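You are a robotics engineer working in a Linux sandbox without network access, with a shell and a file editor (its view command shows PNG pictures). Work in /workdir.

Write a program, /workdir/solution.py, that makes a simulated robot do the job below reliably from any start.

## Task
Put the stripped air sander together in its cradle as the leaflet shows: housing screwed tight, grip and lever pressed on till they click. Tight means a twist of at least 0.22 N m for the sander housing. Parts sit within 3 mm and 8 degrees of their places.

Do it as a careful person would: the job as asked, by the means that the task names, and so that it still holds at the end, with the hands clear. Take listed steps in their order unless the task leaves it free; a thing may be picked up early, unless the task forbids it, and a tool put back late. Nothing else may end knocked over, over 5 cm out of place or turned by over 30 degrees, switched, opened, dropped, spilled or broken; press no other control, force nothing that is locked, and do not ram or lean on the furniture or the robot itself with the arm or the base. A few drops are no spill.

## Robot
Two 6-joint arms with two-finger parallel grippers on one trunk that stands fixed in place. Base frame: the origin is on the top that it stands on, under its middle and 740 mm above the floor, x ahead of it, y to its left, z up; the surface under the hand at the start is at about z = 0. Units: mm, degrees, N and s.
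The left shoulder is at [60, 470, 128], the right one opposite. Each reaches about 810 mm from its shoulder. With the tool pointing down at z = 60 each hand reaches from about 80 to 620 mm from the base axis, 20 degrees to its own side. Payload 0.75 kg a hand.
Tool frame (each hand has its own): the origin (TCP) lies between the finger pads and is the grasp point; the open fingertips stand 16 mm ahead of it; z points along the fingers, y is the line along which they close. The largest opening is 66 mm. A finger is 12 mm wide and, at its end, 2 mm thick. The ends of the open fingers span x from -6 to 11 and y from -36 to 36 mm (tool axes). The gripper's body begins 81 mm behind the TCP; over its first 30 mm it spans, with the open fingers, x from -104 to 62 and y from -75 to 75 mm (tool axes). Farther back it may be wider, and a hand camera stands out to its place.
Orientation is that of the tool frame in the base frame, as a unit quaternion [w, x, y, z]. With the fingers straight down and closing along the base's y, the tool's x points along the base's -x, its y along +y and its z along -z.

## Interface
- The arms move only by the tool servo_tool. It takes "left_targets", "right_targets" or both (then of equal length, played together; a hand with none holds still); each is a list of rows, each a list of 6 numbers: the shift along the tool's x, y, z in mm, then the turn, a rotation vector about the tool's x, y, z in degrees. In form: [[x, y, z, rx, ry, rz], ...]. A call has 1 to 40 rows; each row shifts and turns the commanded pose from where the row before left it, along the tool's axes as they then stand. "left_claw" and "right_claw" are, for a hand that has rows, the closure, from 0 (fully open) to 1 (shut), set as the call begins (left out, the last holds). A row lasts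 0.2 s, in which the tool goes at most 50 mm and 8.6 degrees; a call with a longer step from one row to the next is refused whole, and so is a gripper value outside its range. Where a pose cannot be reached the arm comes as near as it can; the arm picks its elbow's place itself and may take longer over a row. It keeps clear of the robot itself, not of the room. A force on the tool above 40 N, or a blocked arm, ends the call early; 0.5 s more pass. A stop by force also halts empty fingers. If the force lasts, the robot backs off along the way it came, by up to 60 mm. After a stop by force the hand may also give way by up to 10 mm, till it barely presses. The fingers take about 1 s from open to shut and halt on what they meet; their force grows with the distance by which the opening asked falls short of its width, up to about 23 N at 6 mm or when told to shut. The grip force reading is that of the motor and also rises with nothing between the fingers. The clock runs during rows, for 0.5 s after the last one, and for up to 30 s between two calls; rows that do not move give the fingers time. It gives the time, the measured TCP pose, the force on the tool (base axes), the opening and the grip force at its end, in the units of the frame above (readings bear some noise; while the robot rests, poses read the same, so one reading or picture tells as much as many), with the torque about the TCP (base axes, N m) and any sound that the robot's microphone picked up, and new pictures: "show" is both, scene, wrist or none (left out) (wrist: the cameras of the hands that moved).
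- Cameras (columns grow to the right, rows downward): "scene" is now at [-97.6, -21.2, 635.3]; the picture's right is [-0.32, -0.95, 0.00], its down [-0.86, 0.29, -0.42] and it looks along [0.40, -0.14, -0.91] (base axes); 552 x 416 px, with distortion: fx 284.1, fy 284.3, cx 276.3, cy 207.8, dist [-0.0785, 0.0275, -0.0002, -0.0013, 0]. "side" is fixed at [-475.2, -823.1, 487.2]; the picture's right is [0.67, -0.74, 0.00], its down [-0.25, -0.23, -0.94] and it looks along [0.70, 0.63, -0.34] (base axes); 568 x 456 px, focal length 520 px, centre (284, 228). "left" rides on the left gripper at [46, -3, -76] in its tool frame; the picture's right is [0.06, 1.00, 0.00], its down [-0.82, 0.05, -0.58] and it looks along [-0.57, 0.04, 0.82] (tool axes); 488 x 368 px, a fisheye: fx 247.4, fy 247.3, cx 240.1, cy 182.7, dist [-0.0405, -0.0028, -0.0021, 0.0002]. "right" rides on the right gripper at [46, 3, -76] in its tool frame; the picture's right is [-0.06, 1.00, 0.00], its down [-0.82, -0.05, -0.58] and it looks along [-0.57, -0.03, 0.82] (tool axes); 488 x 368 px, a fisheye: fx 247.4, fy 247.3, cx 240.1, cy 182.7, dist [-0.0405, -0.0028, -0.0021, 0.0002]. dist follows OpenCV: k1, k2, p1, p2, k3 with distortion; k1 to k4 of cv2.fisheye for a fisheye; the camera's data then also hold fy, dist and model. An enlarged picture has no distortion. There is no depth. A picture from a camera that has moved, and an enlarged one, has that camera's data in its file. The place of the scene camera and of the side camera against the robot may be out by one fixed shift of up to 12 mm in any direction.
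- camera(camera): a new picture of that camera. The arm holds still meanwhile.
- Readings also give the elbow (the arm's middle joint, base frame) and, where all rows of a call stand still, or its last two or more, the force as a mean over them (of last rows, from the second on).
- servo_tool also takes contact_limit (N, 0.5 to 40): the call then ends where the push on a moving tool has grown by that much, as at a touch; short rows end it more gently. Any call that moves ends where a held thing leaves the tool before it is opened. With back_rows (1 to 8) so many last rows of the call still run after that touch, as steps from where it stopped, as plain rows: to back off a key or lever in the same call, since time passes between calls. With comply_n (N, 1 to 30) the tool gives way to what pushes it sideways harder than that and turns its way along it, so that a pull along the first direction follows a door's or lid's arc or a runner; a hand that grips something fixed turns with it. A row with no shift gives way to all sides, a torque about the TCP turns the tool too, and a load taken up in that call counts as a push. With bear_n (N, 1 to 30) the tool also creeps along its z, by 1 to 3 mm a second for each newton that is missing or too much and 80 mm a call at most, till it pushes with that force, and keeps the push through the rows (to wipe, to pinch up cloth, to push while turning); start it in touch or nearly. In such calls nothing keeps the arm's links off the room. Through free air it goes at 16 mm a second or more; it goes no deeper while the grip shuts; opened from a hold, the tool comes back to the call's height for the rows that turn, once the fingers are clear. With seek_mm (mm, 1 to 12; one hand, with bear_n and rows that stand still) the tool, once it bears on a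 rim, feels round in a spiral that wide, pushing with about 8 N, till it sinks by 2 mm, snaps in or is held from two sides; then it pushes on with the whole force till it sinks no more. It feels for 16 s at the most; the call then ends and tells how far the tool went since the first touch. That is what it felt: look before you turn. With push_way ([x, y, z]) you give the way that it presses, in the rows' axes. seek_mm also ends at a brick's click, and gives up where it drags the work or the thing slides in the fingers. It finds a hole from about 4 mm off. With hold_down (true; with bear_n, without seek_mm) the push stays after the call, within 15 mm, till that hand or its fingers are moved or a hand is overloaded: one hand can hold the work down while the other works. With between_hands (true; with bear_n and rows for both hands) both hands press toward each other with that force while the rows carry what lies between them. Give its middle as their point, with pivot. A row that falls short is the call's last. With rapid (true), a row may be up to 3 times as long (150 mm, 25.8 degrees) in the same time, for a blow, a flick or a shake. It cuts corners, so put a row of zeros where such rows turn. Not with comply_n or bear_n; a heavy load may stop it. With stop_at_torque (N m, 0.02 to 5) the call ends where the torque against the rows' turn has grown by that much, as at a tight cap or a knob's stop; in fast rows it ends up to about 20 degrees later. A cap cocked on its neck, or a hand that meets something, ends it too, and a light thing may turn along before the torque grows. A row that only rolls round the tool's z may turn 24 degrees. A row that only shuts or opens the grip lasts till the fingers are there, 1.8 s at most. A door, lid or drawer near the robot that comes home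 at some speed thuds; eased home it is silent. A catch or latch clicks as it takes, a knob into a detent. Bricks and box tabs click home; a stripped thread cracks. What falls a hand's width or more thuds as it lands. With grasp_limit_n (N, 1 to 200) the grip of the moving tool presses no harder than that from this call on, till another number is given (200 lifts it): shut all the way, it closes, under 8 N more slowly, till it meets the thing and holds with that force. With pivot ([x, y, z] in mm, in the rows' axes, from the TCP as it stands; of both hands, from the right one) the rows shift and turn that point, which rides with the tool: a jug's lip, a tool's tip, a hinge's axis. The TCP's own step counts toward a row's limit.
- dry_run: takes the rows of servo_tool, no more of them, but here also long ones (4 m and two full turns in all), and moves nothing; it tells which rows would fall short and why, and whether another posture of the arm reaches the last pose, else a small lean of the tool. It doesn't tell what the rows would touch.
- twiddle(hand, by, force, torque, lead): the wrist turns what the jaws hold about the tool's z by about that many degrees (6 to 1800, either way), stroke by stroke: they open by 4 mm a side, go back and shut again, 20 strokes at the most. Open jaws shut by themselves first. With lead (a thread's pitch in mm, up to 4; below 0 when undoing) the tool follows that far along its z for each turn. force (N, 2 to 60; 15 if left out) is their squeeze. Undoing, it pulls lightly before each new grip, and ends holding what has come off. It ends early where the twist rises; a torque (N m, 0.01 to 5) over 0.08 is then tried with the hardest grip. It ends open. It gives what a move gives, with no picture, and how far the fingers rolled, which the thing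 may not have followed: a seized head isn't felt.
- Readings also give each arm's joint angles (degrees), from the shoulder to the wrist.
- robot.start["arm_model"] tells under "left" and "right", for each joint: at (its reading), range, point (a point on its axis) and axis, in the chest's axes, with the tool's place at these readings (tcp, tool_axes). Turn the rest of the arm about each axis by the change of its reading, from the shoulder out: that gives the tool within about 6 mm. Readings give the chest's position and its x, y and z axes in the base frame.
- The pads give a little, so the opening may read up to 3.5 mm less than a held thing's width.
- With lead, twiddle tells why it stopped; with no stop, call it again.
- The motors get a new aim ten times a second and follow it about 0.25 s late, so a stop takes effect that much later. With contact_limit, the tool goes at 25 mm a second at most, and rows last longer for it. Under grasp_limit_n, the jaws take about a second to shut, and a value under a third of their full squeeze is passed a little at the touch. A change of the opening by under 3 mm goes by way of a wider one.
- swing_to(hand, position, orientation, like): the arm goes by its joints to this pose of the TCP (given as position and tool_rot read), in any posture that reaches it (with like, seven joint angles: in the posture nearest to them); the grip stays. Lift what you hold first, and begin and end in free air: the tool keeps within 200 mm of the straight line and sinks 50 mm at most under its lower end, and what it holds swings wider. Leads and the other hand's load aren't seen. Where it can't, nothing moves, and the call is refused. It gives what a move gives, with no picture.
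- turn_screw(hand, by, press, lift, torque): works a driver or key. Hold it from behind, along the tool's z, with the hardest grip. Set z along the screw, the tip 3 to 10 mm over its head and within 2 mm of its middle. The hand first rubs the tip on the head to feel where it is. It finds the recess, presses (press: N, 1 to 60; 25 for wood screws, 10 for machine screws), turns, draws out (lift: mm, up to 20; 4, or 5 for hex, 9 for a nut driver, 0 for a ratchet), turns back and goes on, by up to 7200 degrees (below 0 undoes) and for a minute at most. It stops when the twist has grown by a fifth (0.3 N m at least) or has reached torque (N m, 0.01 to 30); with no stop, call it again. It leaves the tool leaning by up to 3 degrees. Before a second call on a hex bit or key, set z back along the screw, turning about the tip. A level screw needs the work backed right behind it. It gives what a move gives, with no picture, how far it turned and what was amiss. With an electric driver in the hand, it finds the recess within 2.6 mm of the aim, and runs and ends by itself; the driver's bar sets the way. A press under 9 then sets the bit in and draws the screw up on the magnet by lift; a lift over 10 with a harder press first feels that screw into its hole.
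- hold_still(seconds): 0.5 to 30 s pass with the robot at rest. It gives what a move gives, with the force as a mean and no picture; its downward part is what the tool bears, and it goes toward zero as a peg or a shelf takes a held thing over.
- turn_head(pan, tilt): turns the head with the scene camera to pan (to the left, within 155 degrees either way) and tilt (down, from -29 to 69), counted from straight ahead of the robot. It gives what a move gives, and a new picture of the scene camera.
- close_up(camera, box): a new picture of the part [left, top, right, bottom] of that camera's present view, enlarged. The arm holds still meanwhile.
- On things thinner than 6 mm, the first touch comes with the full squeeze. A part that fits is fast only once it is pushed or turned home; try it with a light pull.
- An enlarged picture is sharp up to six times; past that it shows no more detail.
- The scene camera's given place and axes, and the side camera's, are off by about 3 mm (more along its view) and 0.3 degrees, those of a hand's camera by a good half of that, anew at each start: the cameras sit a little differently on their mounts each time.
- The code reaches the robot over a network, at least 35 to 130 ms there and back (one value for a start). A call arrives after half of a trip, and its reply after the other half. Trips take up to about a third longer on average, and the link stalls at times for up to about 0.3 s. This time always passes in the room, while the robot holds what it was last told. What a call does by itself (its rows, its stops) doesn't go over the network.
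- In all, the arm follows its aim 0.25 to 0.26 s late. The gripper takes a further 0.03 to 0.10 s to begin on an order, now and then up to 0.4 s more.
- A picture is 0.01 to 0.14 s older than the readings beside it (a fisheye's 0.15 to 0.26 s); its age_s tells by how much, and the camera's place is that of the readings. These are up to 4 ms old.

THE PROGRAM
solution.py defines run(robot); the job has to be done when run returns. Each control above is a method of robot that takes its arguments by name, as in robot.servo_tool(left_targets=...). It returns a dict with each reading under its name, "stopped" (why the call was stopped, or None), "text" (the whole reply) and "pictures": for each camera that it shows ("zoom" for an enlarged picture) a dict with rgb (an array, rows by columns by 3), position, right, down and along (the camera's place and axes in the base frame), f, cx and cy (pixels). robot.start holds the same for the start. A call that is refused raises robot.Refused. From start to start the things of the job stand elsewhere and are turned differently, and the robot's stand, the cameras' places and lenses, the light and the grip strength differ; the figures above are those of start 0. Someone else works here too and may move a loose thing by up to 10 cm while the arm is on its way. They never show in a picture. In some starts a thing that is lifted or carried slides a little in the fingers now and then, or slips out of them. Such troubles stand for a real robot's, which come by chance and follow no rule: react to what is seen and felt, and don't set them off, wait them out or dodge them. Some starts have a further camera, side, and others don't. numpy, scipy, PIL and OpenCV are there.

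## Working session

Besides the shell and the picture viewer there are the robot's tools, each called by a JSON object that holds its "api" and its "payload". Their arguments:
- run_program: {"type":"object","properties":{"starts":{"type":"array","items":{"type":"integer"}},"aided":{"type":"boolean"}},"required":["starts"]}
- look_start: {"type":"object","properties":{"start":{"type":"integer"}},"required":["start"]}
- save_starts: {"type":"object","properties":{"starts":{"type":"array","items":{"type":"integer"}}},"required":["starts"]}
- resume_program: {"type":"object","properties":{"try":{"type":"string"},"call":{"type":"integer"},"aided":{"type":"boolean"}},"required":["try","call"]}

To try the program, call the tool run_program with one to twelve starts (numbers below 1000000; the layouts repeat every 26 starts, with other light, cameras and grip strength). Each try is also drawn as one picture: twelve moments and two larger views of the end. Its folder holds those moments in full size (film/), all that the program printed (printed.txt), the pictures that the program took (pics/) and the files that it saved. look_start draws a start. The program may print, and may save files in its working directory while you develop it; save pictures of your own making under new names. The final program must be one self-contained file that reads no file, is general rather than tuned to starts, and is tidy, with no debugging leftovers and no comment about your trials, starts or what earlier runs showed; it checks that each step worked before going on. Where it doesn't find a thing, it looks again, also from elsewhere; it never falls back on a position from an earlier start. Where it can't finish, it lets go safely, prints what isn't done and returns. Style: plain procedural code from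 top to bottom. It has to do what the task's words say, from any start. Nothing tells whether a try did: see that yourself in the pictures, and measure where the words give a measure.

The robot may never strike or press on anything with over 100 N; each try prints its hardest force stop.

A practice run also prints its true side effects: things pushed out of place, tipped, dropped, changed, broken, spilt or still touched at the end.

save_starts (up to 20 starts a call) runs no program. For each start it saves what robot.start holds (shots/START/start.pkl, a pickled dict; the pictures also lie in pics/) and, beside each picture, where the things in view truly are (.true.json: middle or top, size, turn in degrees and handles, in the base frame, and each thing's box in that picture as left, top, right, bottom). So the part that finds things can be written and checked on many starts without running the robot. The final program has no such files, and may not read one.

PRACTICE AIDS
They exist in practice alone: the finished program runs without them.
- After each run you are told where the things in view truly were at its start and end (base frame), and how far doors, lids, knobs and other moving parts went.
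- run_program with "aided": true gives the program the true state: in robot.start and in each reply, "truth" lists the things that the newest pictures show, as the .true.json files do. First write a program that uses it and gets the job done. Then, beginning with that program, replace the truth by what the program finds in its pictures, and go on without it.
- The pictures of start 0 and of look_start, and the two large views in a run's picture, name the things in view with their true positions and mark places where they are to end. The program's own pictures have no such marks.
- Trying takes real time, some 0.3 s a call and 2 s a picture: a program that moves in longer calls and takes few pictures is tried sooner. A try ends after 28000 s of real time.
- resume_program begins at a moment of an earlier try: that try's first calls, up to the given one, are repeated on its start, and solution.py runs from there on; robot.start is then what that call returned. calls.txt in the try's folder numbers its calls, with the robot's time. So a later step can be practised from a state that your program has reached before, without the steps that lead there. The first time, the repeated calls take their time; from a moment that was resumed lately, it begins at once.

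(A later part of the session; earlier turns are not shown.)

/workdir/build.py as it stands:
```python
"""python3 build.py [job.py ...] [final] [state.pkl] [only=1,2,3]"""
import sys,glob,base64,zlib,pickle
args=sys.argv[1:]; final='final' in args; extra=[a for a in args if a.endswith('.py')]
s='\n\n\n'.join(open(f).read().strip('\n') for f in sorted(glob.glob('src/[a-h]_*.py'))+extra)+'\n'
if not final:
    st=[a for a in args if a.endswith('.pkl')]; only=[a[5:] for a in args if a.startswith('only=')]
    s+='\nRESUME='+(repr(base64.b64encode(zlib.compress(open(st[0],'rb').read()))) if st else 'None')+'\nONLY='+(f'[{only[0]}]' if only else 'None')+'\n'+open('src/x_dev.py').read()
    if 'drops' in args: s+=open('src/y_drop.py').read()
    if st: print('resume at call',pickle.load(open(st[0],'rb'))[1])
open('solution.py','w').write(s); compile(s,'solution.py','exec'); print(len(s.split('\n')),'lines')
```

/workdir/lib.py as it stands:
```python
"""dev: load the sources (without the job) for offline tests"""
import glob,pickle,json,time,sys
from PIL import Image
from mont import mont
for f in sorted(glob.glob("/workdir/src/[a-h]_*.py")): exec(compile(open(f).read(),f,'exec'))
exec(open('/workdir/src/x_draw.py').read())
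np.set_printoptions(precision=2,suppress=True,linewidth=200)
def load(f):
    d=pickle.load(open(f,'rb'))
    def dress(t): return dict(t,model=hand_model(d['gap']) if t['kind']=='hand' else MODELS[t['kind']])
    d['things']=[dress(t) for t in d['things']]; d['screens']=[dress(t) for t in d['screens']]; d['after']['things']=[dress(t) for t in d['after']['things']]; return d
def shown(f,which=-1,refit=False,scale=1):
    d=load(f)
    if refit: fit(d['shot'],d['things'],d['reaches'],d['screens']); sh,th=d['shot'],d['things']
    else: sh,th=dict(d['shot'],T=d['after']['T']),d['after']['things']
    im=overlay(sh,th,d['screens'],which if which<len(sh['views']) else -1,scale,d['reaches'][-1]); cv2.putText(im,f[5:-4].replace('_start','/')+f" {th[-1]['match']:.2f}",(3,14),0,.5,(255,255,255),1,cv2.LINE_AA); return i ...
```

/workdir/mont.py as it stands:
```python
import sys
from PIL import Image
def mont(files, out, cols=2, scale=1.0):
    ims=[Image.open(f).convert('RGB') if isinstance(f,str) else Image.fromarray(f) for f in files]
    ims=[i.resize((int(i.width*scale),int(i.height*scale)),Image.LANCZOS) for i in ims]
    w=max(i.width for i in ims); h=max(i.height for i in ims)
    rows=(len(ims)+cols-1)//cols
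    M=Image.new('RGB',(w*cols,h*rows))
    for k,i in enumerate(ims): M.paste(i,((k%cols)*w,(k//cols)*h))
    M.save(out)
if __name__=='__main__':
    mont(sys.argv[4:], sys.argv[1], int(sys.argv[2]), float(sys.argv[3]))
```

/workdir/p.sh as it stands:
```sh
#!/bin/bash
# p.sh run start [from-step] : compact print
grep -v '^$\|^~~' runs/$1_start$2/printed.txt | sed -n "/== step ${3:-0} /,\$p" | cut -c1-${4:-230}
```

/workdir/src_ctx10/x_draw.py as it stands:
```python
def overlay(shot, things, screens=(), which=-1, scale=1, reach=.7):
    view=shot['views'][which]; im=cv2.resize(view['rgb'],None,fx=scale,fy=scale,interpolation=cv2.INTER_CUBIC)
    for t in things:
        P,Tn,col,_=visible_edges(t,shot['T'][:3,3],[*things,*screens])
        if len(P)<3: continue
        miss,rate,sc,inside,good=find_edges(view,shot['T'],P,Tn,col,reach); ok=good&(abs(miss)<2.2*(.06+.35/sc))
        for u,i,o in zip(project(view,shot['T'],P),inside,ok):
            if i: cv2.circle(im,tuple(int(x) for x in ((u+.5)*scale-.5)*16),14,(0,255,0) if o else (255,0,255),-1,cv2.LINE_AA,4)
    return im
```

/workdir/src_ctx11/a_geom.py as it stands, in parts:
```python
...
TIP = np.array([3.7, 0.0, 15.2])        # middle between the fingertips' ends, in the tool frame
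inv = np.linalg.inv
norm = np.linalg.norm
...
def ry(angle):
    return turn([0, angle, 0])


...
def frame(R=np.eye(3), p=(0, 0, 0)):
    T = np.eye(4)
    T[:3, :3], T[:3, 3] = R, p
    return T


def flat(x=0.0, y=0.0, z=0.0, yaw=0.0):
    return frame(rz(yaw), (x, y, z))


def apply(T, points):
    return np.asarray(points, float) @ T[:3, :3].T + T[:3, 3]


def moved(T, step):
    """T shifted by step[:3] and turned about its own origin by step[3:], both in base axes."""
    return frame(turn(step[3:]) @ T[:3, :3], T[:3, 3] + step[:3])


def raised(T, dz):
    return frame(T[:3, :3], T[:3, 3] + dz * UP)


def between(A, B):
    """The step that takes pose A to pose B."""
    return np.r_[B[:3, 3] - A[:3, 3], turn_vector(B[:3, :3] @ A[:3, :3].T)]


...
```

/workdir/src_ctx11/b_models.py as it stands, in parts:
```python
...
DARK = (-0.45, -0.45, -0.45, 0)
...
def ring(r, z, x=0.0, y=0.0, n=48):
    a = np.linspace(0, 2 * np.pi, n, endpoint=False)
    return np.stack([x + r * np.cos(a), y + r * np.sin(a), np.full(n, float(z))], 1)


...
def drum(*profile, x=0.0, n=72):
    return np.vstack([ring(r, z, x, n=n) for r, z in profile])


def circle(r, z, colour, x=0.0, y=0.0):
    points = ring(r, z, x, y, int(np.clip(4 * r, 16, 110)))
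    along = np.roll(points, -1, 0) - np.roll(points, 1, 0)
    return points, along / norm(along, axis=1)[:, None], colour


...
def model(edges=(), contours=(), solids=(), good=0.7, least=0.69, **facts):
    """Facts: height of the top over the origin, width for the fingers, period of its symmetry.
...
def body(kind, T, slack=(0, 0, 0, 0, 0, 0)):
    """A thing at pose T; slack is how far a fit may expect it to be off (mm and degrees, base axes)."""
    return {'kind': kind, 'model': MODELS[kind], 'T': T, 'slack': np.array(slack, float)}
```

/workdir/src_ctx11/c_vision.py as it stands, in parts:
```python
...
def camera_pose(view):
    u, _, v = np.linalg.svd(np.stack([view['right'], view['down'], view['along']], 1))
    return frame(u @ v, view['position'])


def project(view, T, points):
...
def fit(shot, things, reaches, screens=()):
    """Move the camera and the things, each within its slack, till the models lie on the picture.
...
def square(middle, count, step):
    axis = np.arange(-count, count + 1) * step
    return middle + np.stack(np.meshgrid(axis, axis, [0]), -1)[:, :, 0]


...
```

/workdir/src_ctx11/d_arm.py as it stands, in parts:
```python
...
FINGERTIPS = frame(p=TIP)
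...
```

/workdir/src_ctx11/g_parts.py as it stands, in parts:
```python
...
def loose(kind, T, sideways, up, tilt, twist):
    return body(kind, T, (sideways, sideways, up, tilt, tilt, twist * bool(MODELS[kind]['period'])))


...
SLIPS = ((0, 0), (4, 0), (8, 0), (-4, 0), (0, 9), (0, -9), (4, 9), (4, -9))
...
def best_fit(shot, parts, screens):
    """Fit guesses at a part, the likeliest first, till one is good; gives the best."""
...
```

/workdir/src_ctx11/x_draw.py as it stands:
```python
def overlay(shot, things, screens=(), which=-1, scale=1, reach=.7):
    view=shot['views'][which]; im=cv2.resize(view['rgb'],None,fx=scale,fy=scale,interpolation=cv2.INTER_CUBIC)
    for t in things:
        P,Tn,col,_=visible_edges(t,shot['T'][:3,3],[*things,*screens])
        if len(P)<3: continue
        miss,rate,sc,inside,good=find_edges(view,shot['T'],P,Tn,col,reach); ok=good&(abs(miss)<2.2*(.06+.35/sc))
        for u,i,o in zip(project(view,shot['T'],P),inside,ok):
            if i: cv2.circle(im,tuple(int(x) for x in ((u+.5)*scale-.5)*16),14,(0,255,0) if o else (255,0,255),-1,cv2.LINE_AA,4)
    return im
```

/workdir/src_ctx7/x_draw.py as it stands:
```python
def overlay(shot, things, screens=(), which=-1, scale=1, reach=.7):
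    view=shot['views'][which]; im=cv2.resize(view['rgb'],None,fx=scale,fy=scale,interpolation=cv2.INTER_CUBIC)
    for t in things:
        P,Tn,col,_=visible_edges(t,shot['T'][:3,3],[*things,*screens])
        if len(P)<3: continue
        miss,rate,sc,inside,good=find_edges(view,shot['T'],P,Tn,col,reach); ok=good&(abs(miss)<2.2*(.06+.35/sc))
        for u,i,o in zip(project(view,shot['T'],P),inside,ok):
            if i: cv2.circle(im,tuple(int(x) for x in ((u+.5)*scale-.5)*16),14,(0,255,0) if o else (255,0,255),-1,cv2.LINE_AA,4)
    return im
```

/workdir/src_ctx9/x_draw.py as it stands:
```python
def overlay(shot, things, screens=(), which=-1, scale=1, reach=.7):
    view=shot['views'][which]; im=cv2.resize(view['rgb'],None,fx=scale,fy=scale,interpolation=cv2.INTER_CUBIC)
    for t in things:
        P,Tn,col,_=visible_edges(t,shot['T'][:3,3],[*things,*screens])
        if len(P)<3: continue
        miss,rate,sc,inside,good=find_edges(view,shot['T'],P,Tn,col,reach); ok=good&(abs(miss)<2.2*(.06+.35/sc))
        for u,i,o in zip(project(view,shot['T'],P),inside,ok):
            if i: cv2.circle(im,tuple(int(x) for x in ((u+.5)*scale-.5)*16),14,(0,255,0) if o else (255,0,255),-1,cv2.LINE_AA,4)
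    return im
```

View /workdir/tmp/a.png

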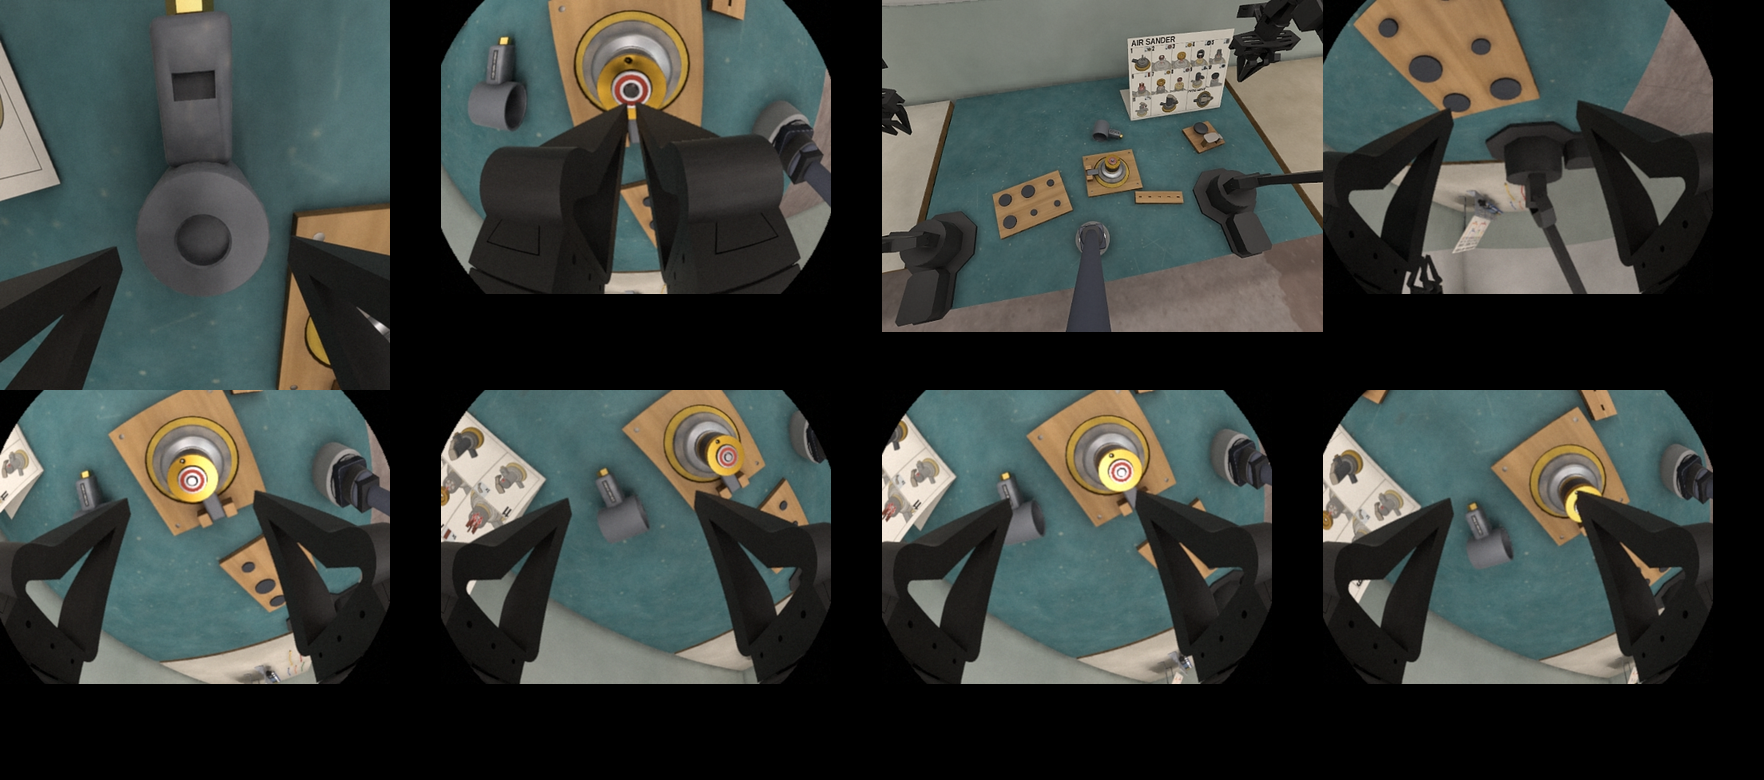

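```bash
cd /workdir && python3 build.py only=1,2 && ls shots | sort -n | tr '\n' ' ' && python3 - <<'E'
import json,glob,pickle,numpy as np
f=glob.glob('shots/0/pics/*scene.true.json')+glob.glob('shots/0/*scene.true.json'); print(f)
d=json.load(open(f[0])); d=d if isinstance(d,list) else d.get('things',d)
for t in d: print({k:v for k,v in t.items() if k!='box'})
s=pickle.load(open('shots/0/start.pkl','rb')); print([j['range'] for j in s['arm_model']['right']['joints']] if 'joints' in s['arm_model']['right'] else s['arm_model']['right'])
E
```

```text
1705 lines
0 1 2 3 4 5 6 7 8 9 10 11 12 19 45 71 97 123 149 ['shots/0/pics/000_scene.true.json']
{'name': 'ball bearing', 'centre': [185.0, 88.0, 22.0], 'size': [28.0, 28.0, 8.0], 'yaw': -105.0, 'tilt': 0, 'foot_top_z': [18.0, 26.0]}
{'name': 'ball bearing', 'centre': [205.0, 165.0, 22.0], 'size': [28.0, 28.0, 8.0], 'yaw': -105.0, 'tilt': 0, 'foot_top_z': [18.0, 26.0]}
{'name': 'bronze end plate', 'centre': [226.0, 242.0, 23.0], 'size': [50.0, 50.0, 9.0], 'yaw': -75.0, 'tilt': 180, 'foot_top_z': [18.0, 27.0]}
{'name': 'motor cylinder', 'centre': [283.0, 145.0, 29.0], 'size': [50.0, 50.0, 22.0], 'yaw': -80.0, 'tilt': 0, 'foot_top_z': [18.0, 40.0]}
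{'name': 'slotted rotor', 'centre': [262.0, 67.0, 29.0], 'size': [32.0, 32.0, 22.0], 'yaw': -95.0, 'tilt': 0, 'foot_top_z': [18.0, 40.0]}
{'name': 'bronze end plate', 'centre': [303.0, 222.0, 23.0], 'size': [50.0, 50.0, 9.0], 'yaw': -145.0, 'tilt': 0, 'foot_top_z': [18.0, 27.0]}
{'name': 'rotor vane', 'centre': [94.0, -171.0, 21.0], 'size': [9.0, 3.0, 21.0], 'yaw': -122.0, 'tilt': 0, 'foot_top_z': [10.0, 31.0]}
{'name': 'sander housing', 'centre': [336.0, -309.0, 32.0], 'size': [116.0, 60.0, 64.0], 'yaw': -68.0, 'tilt': 0, 'foot_top_z': [0.0, 64.0]}
{'name': 'palm grip', 'centre': [340.0, -458.0, 24.0], 'size': [58.0, 58.0, 19.0], 'yaw': -84.0, 'tilt': 0, 'foot_top_z': [14.0, 33.0]}
{'name': 'paddle lever', 'centre': [272.0, -464.0, 36.0], 'size': [88.0, 38.0, 48.0], 'yaw': -84.0, 'tilt': 0, 'foot_top_z': [13.0, 60.0]}
{'name': 'lever rest', 'centre': [310.0, -461.0, 28.0], 'size': [130.0, 120.0, 55.0], 'yaw': -84.0, 'tilt': 0, 'foot_top_z': [0.0, 55.0]}
{'name': 'leaflet', 'centre': [550.0, -410.0, 133.0], 'size': [420.0, 193.0, 265.0], 'yaw': -100.0, 'tilt': 0, 'foot_top_z': [0.0, 265.0]}
{'name': 'sander foot', 'centre': [220.0, -87.0, 47.0], 'size': [151.0, 126.0, 94.0], 'yaw': -90.0, 'tilt': 0, 'foot_top_z': [0.0, 94.0]}
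{'name': 'vane holder', 'centre': [60.0, -225.0, 9.0], 'size': [160.0, 40.0, 17.0], 'yaw': -122.0, 'tilt': 0, 'foot_top_z': [0.0, 17.0]}
{'at': [12.19, -13.43, 0.0, 90.49, -0.09, 104.0, 12.13], 'range': [[-175.0, 175.0], [-104.0, 70.0], [0.0, 0.0], [2.0, 178.0], [-175.0, 175.0], [-105.0, 126.0], [-175.0, 175.0]], 'point': [[60.0, -470.0, -48.0], [60.0, -470.0, 0.0], [60.0, -470.0, 0.0], [48.5, -472.5, 305.7], [239.0, -431.3, 350.5], [334.3, -410.7, 372.9], [332.4, -411.3, 268.1]], 'axis': [[0.0, 0.0, 1.0], [-0.2112, 0.9774, 0.0], [0.0, 0.0, 0.0], [-0.2112, 0.9774, 0.0], [0.9526, 0.2058, 0.224], [-0.2108, 0.9775, -0.0015], [-0.0177, -0.0054, -0.9998]], 'slides': [False, False, False, False, False, False, False], 'tcp': [330.8, -411.8, 173.1], 'tool_axes': [[-0.9999, 0.0001, 0.0169], [0.0, 1.0, -0.0054], [-0.0169, -0.0054, -0.9998]]}
```

{"api": "run_program", "payload": {"starts": [187]}}

```text
start 187: the program ran to its end; ended at 162 s after 123 calls; force stops 0; side effects: none; picture: runs/051_start187/film.png
truly, at the start (base frame, mm): ball bearing middle [236.0, 114.0, 22.0], turned -110.0 degrees; ball bearing middle [264.0, 189.0, 22.0], turned -110.0 degrees; bronze end plate middle [292.0, 264.0, 23.0], turned -80.0 degrees; motor cylinder middle [339.0, 161.0, 29.0], turned -85.0 degrees; slotted rotor middle [311.0, 86.0, 29.0], turned -100.0 degrees; bronze end plate middle [367.0, 236.0, 23.0], turned -150.0 degrees; rotor vane middle [271.0, -219.0, 21.0], turned -110.0 degrees; rotor vane middle [260.0, -249.0, 21.0], turned -110.0 degrees; rotor vane middle [250.0, -279.0, 21.0], turned -110.0 degrees; rotor vane middle [239.0, -309.0, 21.0], turned -110.0 degrees; rotor vane middle [228.0, -339.0, 21.0], turned -110.0 degrees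; sander housing middle [361.0, -199.0, 32.0], turned -75.0 degrees; palm grip middle [296.0, -464.0, 24.0], turned -94.0 degrees; paddle lever middle [228.0, -459.0, 36.0], turned -94.0 degrees; sander foot middle [220.0, -87.0, 47.0], turned -90.0 degrees; motor parts board middle [301.0, 175.0, 9.0], turned -110.0 degrees
truly, at the end (base frame, mm): ball bearing middle [236.0, 114.0, 22.0], turned -110.0 degrees; ball bearing middle [219.0, -99.0, 48.0], turned -130.0 degrees; bronze end plate middle [219.0, -99.0, 53.0], turned -90.0 degrees; motor cylinder middle [339.0, 161.0, 29.0], turned -85.0 degrees; slotted rotor middle [311.0, 86.0, 29.0], turned -100.0 degrees; bronze end plate middle [366.0, 236.0, 23.0], turned -150.0 degrees; rotor vane middle [271.0, -219.0, 21.0], turned -110.0 degrees; rotor vane middle [260.0, -249.0, 21.0], turned -110.0 degrees; rotor vane middle [250.0, -279.0, 21.0], turned -110.0 degrees; rotor vane middle [239.0, -309.0, 21.0], turned -110.0 degrees; rotor vane middle [228.0, -339.0, 21.0], turned -110.0 degrees; sander housing middle [361.0, -199.0, 32.0], turned -75.0 degrees; palm grip middle [296.0, -464.0, 24.0], turned -94.0 degrees; paddle lever middle [228.0, -459.0, 36.0], turned -94.0 degrees; lever rest middle [266.0, -462.0, 28.0], turned -94.0 degrees; leaflet middle [528.0, -494.0, 133.0], turned -89.0 degrees
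                                                                                                                                                                                                                                                                                                                                                                                                                                                                                                                                                                                                                                                                                                                                                                                                                                                                                                                                                                                                                                                                                                                                                                                                                                                                                                                                                                                                                                                                                                                                                                                                                                                                                                                                                                                                                                                                                                                                                                                                                                                                                                                                                                                                                                                                                                                                                                                                                                                                                                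                                                                                       
real 259 |
```

```bash
cd /workdir && ./p.sh 051 187 2 260 | head -40; sed -n 85,260p runs/050_start187/calls.txt | awk '{printf "%s:%s:%s ", $1,int($2),substr($4,1,2)}'; echo; ls runs/050_start187/pics/*.png | sed 's/.*\///' | awk -F_ '$1>85 && $1<330' | tr '\n' ' '
```

```text
== step 2 at call 80 t 102.6
   [f022_lowerplate c83]  lower plate m0.89/261 [ 0.49  0.63 -0.08  0.    0.   -2.14]
   [f023_upperplate c83]  upper plate m0.71/296 
   [f024_lowerplate c86]  lower plate m0.94/261 [-0.17  0.43  1.22  0.    0.   -0.5 ]
   [f025_upperplate c86]  upper plate m0.70/296 
   settle c87 True [-0.4  0.1  3.1] [ 0.1 -0.1 -0.1]
   lower to 19.1 c92 True [ 0.  -0.1 14.6] [-0.2  0.1  5.4] [ 0.1 -0.3  1.9] [ 0.2 -0.3  0.8] [ 0.  -0.2 -0.5] [ 0.2 -0.1  0.2] F [1.1, -0.8, 2.1]
   take_hold c94 49.2
   [f026_foot c99] [-0.14  0.31  0.25 -0.06 -0.04  0.  ] cradle m1.00/78  foot m0.83/181 [-0.04  0.13  0.    0.    0.   -0.07]
   [f027_lowerplate c99]  lower plate m0.92/261 [-2.43 -0.85 -0.46 -0.1  -0.25  0.72]
   check_held c99 (array([ 3.1 ,  0.  , 14.98]), array([ 0.29,  0.07, -0.95]), 49.2)
   settle c100 True [-0.1  0.2  1.9] [ 0.2 -0.1  0.1]
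   lower to 51.0 c115 True [-0.6  1.  43.4] [-0.3  0.3 41.5] [-0.2 -0.2 38. ] [-0.4  0.3 34. ] [-0.2  0.1 31. ] [-0.5  0.4 26.3] [-0.3  0.1 23.8] [-0.2  0.3 20.6] [-0.4 -0.  17.3] [-0.3 -0.2 13.4] [-0.3  0.4  9.1] [-0.3  0.4  6.8] [-0.4  0.3  3.3] [-0.4  0.2  
   [f028_foot c121] [ 0.24 -0.26 -0.07  0.06  0.03  0.02] cradle m1.00/119  foot m0.87/203 [-0.02  0.03  0.    0.    0.   -0.  ]
   [f029_lowerplate c121]  lower plate m0.98/225 [-0.09 -0.07 -0.48 -0.06 -0.11  0.5 ]
   [f030_upperplate c121]  upper plate m0.68/296 
   inspect c121 ('lower plate', array([-0.09, -0.07, -0.48, -0.06, -0.11,  0.5 ]), array([47.52,  0.5 ]))
The sander is assembled.
                                                                                                                                                                                                                                                                    
real 259 | 
85:111:ca 86:111:cl 87:114:se 88:115:ca 89:115:cl 90:117:se 91:118:se 92:120:se 93:121:se 94:122:se 95:123:se 96:125:se 97:128:se 98:132:se 99:133:ca 100:133:cl 101:133:cl 102:135:se 103:136:se 104:138:se 105:139:se 106:140:se 107:141:se 108:142:se 109:144:se 110:147:se 111:148:se 112:152:se 113:153:se 114:155:se 115:157:se 116:157:ca 117:157:cl 118:157:cl 119:159:se 120:160:se 121:161:se 122:162:se 123:163:se 124:164:se 125:165:se 126:166:se 127:167:se 128:167:ca 129:168:cl 130:168:cl 131:169:se 132:170:se 133:171:se 134:173:se 135:174:se 136:175:se 137:176:se 138:177:se 139:178:se 140:179:ca 141:179:cl 142:179:cl 143:180:se 144:181:se 145:183:se 146:184:se 147:186:se 148:186:se 149:188:se 150:189:se 151:190:se 152:196:se 153:199:se 154:201:se 155:203:se 156:205:se 157:207:se 158:209:se 159:210:se 160:211:se 161:212:se 162:214:se 163:217:se 164:218:se 165:220:se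 166:221:se 167:222:se 168:225:se 169:226:se 170:227:se 171:230:se 172:233:se 173:234:sw 174:241:se 175:241:ca 176:241:cl 177:241:cl 178:247:se 179:247:ca 180:247:cl 181:250:se 182:250:ca 183:250:cl 184:252:se 185:254:se 186:255:se 187:256:se 188:257:se 189:258:se 190:260:se 191:263:se 192:268:se 193:268:ca 194:268:cl 195:268:cl 196:271:se 197:272:se 198:273:se 199:274:se 200:276:se 201:277:se 202:278:se 203:279:se 204:283:se 205:284:se 206:288:se 207:289:se 208:290:se 209:292:se 210:292:ca 211:293:cl 212:293:cl 213:295:se 214:296:se 215:297:se 216:298:se 217:299:se 218:300:se 219:301:se 220:302:se 221:303:se 222:304:ca 223:304:cl 224:304:cl 225:305:se 226:306:se 227:308:se 228:309:se 229:310:se 230:311:se 231:312:se 232:313:se 233:315:se 234:315:ca 235:315:cl 236:315:cl 237:317:se 238:318:se 239:320:se 240:321:se 241:322:se 242:323:se 243:325:se 244:326:se 245:328:se 246:334:se 247:336:se 248:338:se 249:339:se 250:340:se 251:342:se 252:343:se 253:344:se 254:345:se 255:346:se 256:348:se 257:351:se 258:352:se 259:353:se 260:356:se 
098_left.png 099_zoom.png 100_zoom.png 103_left.png 104_zoom.png 106_left.png 107_zoom.png 120_left.png 121_zoom.png 122_zoom.png 140_left.png 141_zoom.png 142_zoom.png 153_left.png 154_zoom.png 155_zoom.png 166_left.png 167_zoom.png 168_zoom.png 206_left.png 207_zoom.png 208_zoom.png 211_left.png 212_zoom.png 214_left.png 215_zoom.png 226_left.png 227_zoom.png 228_zoom.png 245_left.png 246_zoom.png 247_zoom.png 257_left.png 258_zoom.png 259_zoom.png 270_left.png 271_zoom.png 272_zoom.png 303_left.png 304_zoom.png 305_zoom.png 307_left.png 308_zoom.png 310_left.png 311_zoom.png 322_left.png 323_zoom.png 324_zoom.png 
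```

```bash
cd /workdir && P=runs/050_start187/pics; python3 mont.py tmp/a.png 5 0.72 $P/107_zoom.png $P/122_zoom.png $P/142_zoom.png $P/155_zoom.png $P/168_zoom.png $P/215_zoom.png $P/228_zoom.png $P/247_zoom.png $P/311_zoom.png $P/324_zoom.png
```

```text
(no output)
```

View /workdir/tmp/a.png

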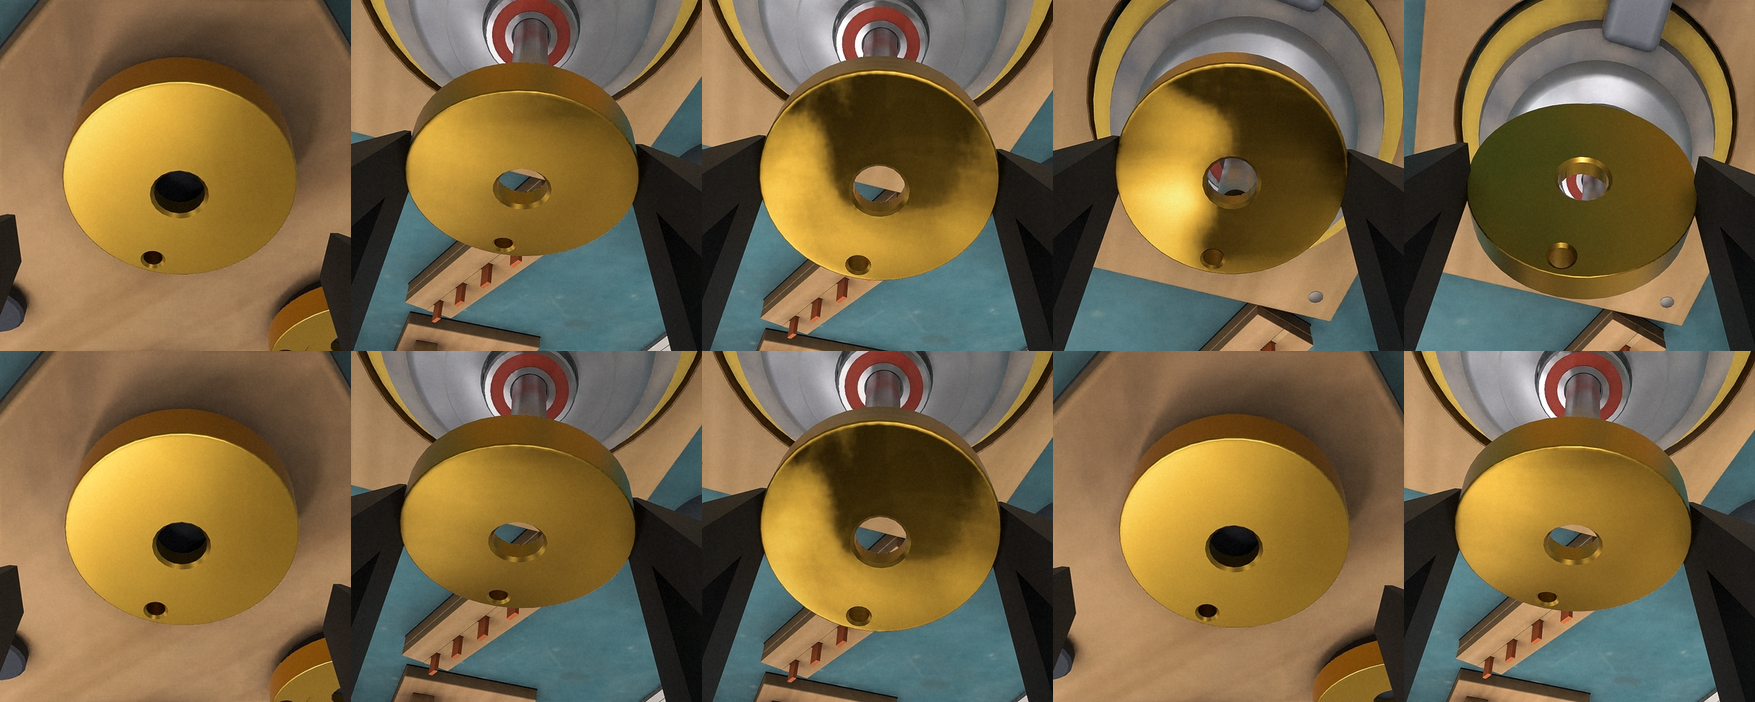

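```bash
cd /workdir && cat runs/050_start187/pics/122_zoom.json | head -c 700; echo; cat > tmp/r187.py <<'E'
from lib import *
def view(p):
    d=json.load(open(p+'.json')); d={k:(np.array(v) if isinstance(v,list) and k!='dist' else v) for k,v in d.items()}; d['rgb']=np.array(Image.open(p+'.png').convert('RGB')); return d
d=load('runs/051_start187/f027_lowerplate.pkl'); rel=inv(d['after']['T'])@d['things'][0]['T']; aft=inv(d['after']['T'])@d['after']['things'][0]['T']
handrel=inv(d['after']['T'])@d['screens'][0]['T']
f=load('runs/051_start187/f026_foot.pkl')
P='runs/050_start187/pics/'; ims=[]
for n in (120,226,322,140,245):
    vs=[view(P+f'{n:03d}_left'),view(P+f'{n+1:03d}_zoom'),view(P+f'{n+2:03d}_zoom')]
    T0=camera_pose(vs[0]); 
    # offset between read and true camera as in the dev run
    off=between(camera_pose(d['shot']['views'][0]),d['after']['T'])
    shot={'views':vs,'T':moved(T0,off),'slack':np.array([4,4,4,1,1,1.])}
    things=[dict(t) for t in f['after']['things']]; hand=dict(d['screens'][0],T=shot['T']@handrel); part=body('lower plate',shot['T']@aft)
    fit(shot,things,(6,4,3,2,1,.6,.5),[hand,part]); shot['slack']=np.zeros(6); hand['T']=shot['T']@handrel
    tips=hand['T']@FINGERTIPS; held=inv(handrel)@rel
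    guesses=(raised(tips @ frame(ry(tilt), -TIP @ ry(tilt).T) @ held, -drop) for drop,tilt in SLIPS)
    part=best_fit(shot,(loose('lower plate',T,2,1.5,3,3) for T in guesses),[hand])
    print(n,[round(t['match'],2) for t in things],'foot',between(f['after']['things'][1]['T'],things[1]['T']),'plate',round(part['match'],2),part['matches'][:4],between(things[1]['T'],part['T']))
    ims.append(overlay(shot,[part],[hand],-1,1,.4))
print('dev',between(f['after']['things'][1]['T'],d['after']['things'][0]['T']))
ims.append(shown('runs/051_start187/f027_lowerplate.pkl'))
mont(ims,'tmp/a.png',3,1.0)
E
PYTHONPATH=$PYTHONPATH:. python3 tmp/r187.py
```

```text
{"position": [191.0, -43.0, 178.7], "right": [0.9505, 0.3089, 0.0352], "down": [0.1508, -0.5571, 0.8166], "along": [0.2719, -0.7708, -0.5761], "f": 635.7, "cx": 245.8, "cy": 325.5, "age_s": 0.208}
120 [1.0, 0.84] foot [ 0.42 -0.66  0.    0.    0.   -0.05] plate 0.9 [1.   0.71 0.12 0.97] [ -1.05  -0.33 105.26  -0.85  -0.61   1.46]
226 [1.0, 0.79] foot [ 1.1  -0.95  0.    0.    0.    0.66] plate 0.9 [1.   0.62 0.19 0.96] [ -1.96   0.49 105.14   0.07  -0.51  -0.06]
322 [1.0, 0.83] foot [ 0.27 -0.01  0.    0.    0.   -0.08] plate 0.92 [1.   0.58 0.31 0.99] [ -1.46   0.15 106.95   0.25  -0.33   0.95]
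140 [1.0, 0.89] foot [-0.15 -0.03  0.    0.    0.   -0.5 ] plate 0.85 [1.   0.38 0.44 0.88] [  0.47   1.42 107.84 -12.71  -4.01   3.15]
245 [1.0, 0.84] foot [ 0.26  0.01  0.    0.    0.   -0.09] plate 0.86 [0.99 0.42 0.44 0.89] [  0.79  -0.27 108.67 -13.4   -4.43   3.06]
dev [ -2.1   -0.51 106.73  -0.06  -0.17   0.84]
```

View /workdir/tmp/a.png

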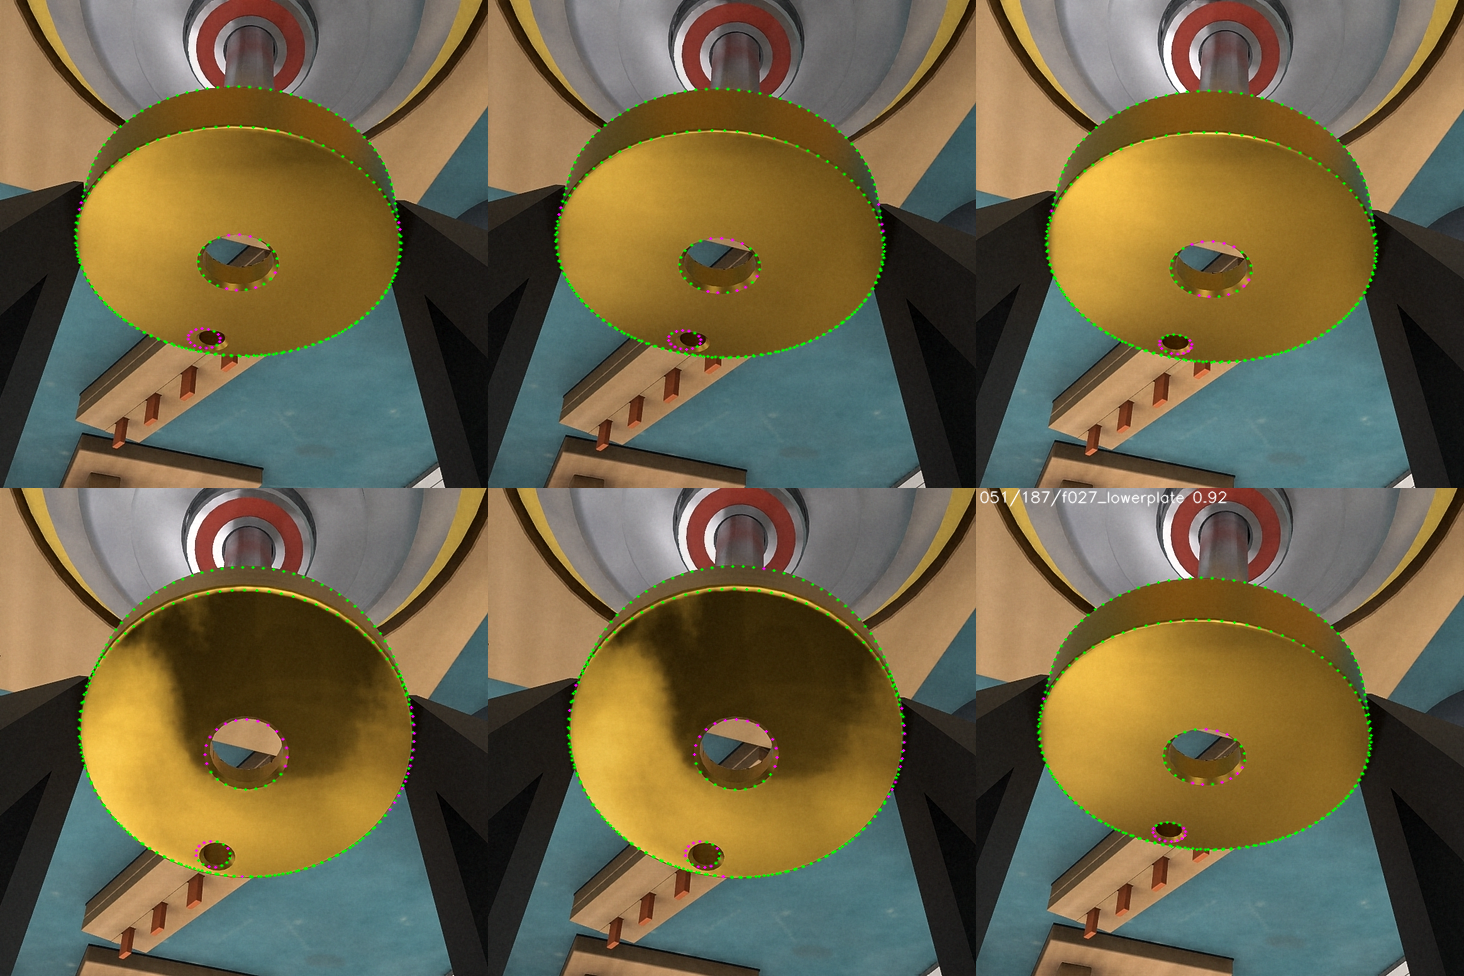

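```bash
cd /workdir && ls runs/*/f*_lowerplate.pkl | wc -l; ls runs/*/f*_upperplate.pkl | wc -l; ls runs/*/f*_cylinder.pkl | wc -l; nproc; cat > tmp/holes.py <<'E'
from lib import *
import os,random
# collect in-hand / close measurements, crop around the pin hole
out=[]
for kind in ('lowerplate','upperplate','cylinder'):
    fs=sorted(glob.glob(f'runs/0[2-5]*/f*_{kind}.pkl')); sel=[]
    for f in fs:
        try: d=load(f)
        except Exception as e: continue
        t=d['after']['things'][-1]
        if len(d['reaches'])>=6 and t['match']>.7 and d['screens'] and d['screens'][0]['kind']=='hand' and np.linalg.norm(t['T'][:3,3]-d['after']['T'][:3,3])<135:
            sel.append((f,len(d['screens'])==1))
    print(kind,len(sel),sum(s[1] for s in sel)); out.append(sel)
pickle.dump(out,open('tmp/holes.pkl','wb'))
ims=[]
for sel,z in zip(out,(9,9,22)):
    s=[f for f,h in sel if h]; random.Random(1).shuffle(s)
    for f in s[:20]:
        d=load(f); t=d['after']['things'][-1]; v=d['shot']['views'][-1]
        g=square(np.array([20.5,0,z]),60,.08); px=project(v,d['after']['T'],apply(t['T'],g))
        im=cv2.remap(v['rgb'],px.astype(np.float32),None,cv2.INTER_CUBIC)
        for a in ring(2.9/.08,0,n=16): cv2.circle(im,(int(60+a[0]),int(60+a[1])),1,(0,255,0),-1)
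        ims.append(im)
mont(ims,'tmp/a.png',10,1.2)
E
time PYTHONPATH=$PYTHONPATH:. python3 tmp/holes.py
```

```text
3186
3997
4578
2
lowerplate 173 79
upperplate 161 67
cylinder 134 60
real	0m57.757s
user	0m10.612s
sys	0m4.273s
```

View /workdir/tmp/a.png

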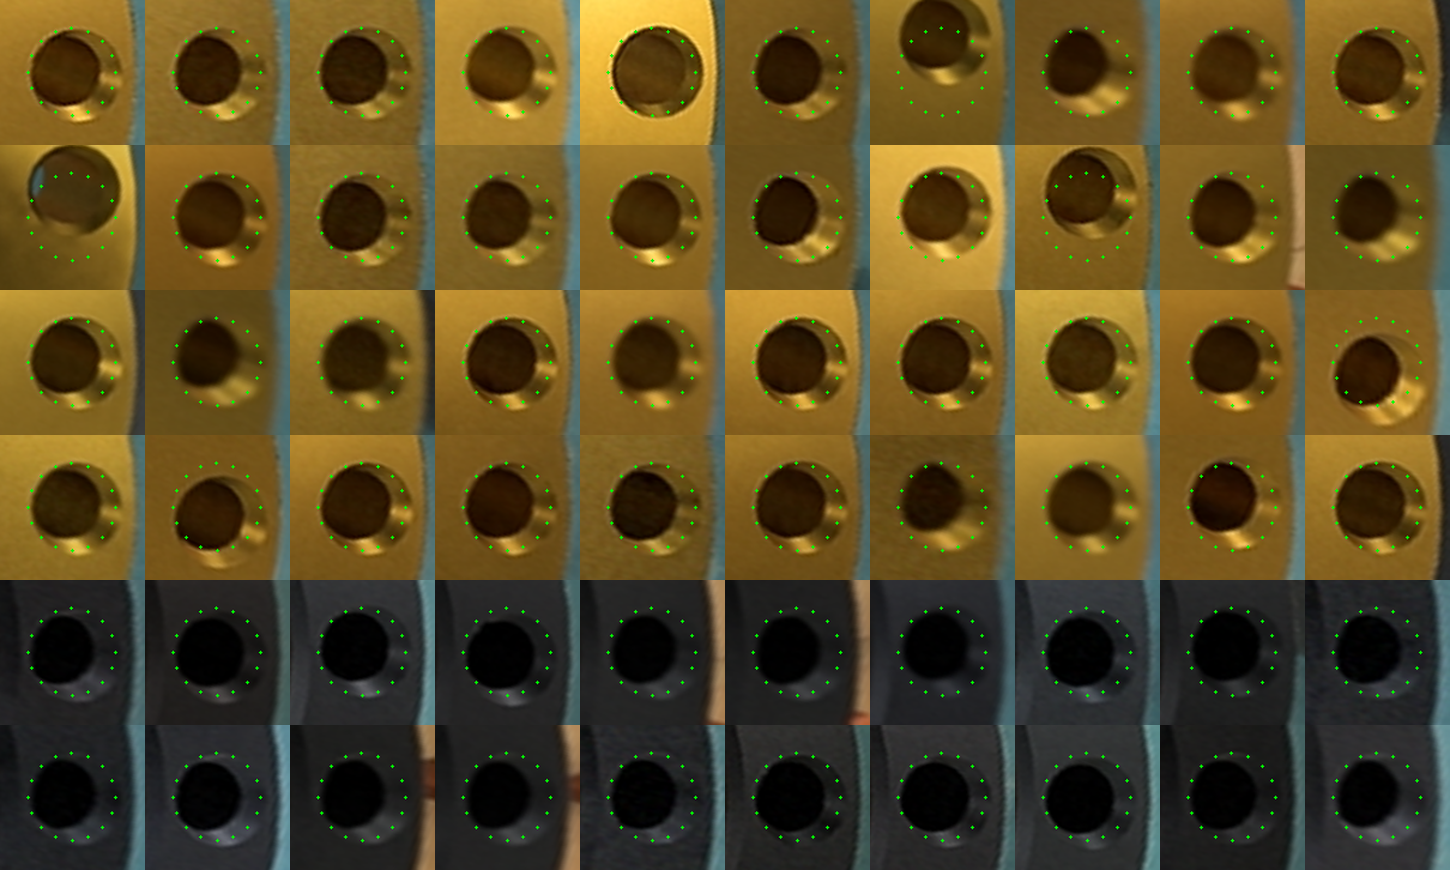

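```bash
cd /workdir && cat > tmp/holes2.py <<'E'
from lib import *
import random
out=pickle.load(open('tmp/holes.pkl','rb'))
def plate2(middle,r,dz,x,n=None):
    disc = drum((25, 0.3), (25, 8.7))
    return model([circle(24.75, 9, None), middle, circle(r, 9-dz, DARK, x)], [(disc, None)], [disc], height=9, width=50, period=360)
def cyl2(r,dz,x): return model([circle(24.8, 22, None), circle(19.54, 22, DARK, -2.55), circle(r, 22-dz, DARK, x)],[(drum((25, 0.3), (25, 21.7)), DARK)], [drum((25, 0), (25, 20))], 0.62, height=22, width=50, period=360)
def mk(kind,r,dz,x): return cyl2(r,dz,x) if kind=='cylinder' else plate2(circle(6.2,9,DARK) if kind=='lower plate' else circle(14.9,9,None),r,dz,x)
for sel,kind in zip(out,('lower plate','upper plate','cylinder')):
    s=[f for f,h in sel]; random.Random(2).shuffle(s); D=[load(f) for f in s[:40]]
    for par in ((2.9 if kind!='cylinder' else 2.7,0,20.5),(2.25,.8,20.5),(2.25,.8,20.7),(2.25,.5,20.5),(2.4,.6,20.6)):
        M=mk(kind,*par); sp=[]; ms=[]
        for d in D:
            ys=[]
            for dy in (-6,-3,0,3,6):
                t=dict(d['things'][-1],model=M); t['T']=t['T']@flat(yaw=dy+between(t['T'],d['after']['things'][-1]['T'])[5])
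                sh=dict(d['shot']); fit(sh,[t],d['reaches'],d['screens']); ys.append(between(d['after']['things'][-1]['T'],t['T'])[5]); 
                if dy==0: ms.append(t['matches'][2])
            sp.append(np.array(ys)-np.median(ys))
        sp=abs(np.array(sp)); print(kind,par,'share >1deg by start',(sp>1).mean(0),'hole match',np.mean(ms).round(2),flush=True)
E
time PYTHONPATH=$PYTHONPATH:. python3 tmp/holes2.py
```

```text
lower plate (2.9, 0, 20.5) share >1deg by start [1.   0.68 0.   0.45 1.  ] hole match 0.58
lower plate (2.25, 0.8, 20.5) share >1deg by start [0.5  0.05 0.   0.12 0.45] hole match 0.78
lower plate (2.25, 0.8, 20.7) share >1deg by start [0.38 0.03 0.   0.12 0.45] hole match 0.92
lower plate (2.25, 0.5, 20.5) share >1deg by start [0.4  0.05 0.   0.12 0.47] hole match 0.91
lower plate (2.4, 0.6, 20.6) share >1deg by start [0.4  0.07 0.   0.12 0.45] hole match 0.93
upper plate (2.9, 0, 20.5) share >1deg by start [0.8  0.62 0.   0.47 0.75] hole match 0.62
upper plate (2.25, 0.8, 20.5) share >1deg by start [0.75 0.07 0.   0.05 0.78] hole match 0.74
upper plate (2.25, 0.8, 20.7) share >1deg by start [0.53 0.05 0.   0.07 0.75] hole match 0.93
upper plate (2.25, 0.5, 20.5) share >1deg by start [0.47 0.05 0.   0.07 0.78] hole match 0.93
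upper plate (2.4, 0.6, 20.6) share >1deg by start [0.55 0.05 0.   0.03 0.62] hole match 0.97
cylinder (2.7, 0, 20.5) share >1deg by start [0.7  0.47 0.   0.6  0.85] hole match 0.49
cylinder (2.25, 0.8, 20.5) share >1deg by start [0.57 0.03 0.   0.03 0.62] hole match 0.86
cylinder (2.25, 0.8, 20.7) share >1deg by start [0.55 0.   0.   0.   0.6 ] hole match 0.96
cylinder (2.25, 0.5, 20.5) share >1deg by start [0.45 0.   0.   0.   0.6 ] hole match 0.98
cylinder (2.4, 0.6, 20.6) share >1deg by start [0.57 0.03 0.   0.05 0.62] hole match 0.95
real	2m2.022s
user	2m1.089s
sys	0m0.996s
```

{"api": "save_starts", "payload": {"starts": [13,14,15,16,17,18,20,21,22,23,24,25]}}

```text
shots/13: start.pkl, pics/000_scene.true.json, pics/000_right.true.json, pics/000_left.true.json, pics/000_side.true.json
shots/14: start.pkl, pics/000_scene.true.json, pics/000_right.true.json, pics/000_left.true.json, pics/000_side.true.json
shots/15: start.pkl, pics/000_scene.true.json, pics/000_right.true.json, pics/000_left.true.json, pics/000_side.true.json
shots/16: start.pkl, pics/000_scene.true.json, pics/000_right.true.json, pics/000_left.true.json, pics/000_side.true.json
shots/17: start.pkl, pics/000_scene.true.json, pics/000_right.true.json, pics/000_left.true.json, pics/000_side.true.json
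shots/18: start.pkl, pics/000_scene.true.json, pics/000_right.true.json, pics/000_left.true.json, pics/000_side.true.json
shots/20: start.pkl, pics/000_scene.true.json, pics/000_right.true.json, pics/000_left.true.json, pics/000_side.true.json
shots/21: start.pkl, pics/000_scene.true.json, pics/000_right.true.json, pics/000_left.true.json, pics/000_side.true.json
shots/22: start.pkl, pics/000_scene.true.json, pics/000_right.true.json, pics/000_left.true.json, pics/000_side.true.json
shots/23: start.pkl, pics/000_scene.true.json, pics/000_right.true.json, pics/000_left.true.json, pics/000_side.true.json
shots/24: start.pkl, pics/000_scene.true.json, pics/000_right.true.json, pics/000_left.true.json, pics/000_side.true.json
shots/25: start.pkl, pics/000_scene.true.json, pics/000_right.true.json, pics/000_left.true.json, pics/000_side.true.json
```

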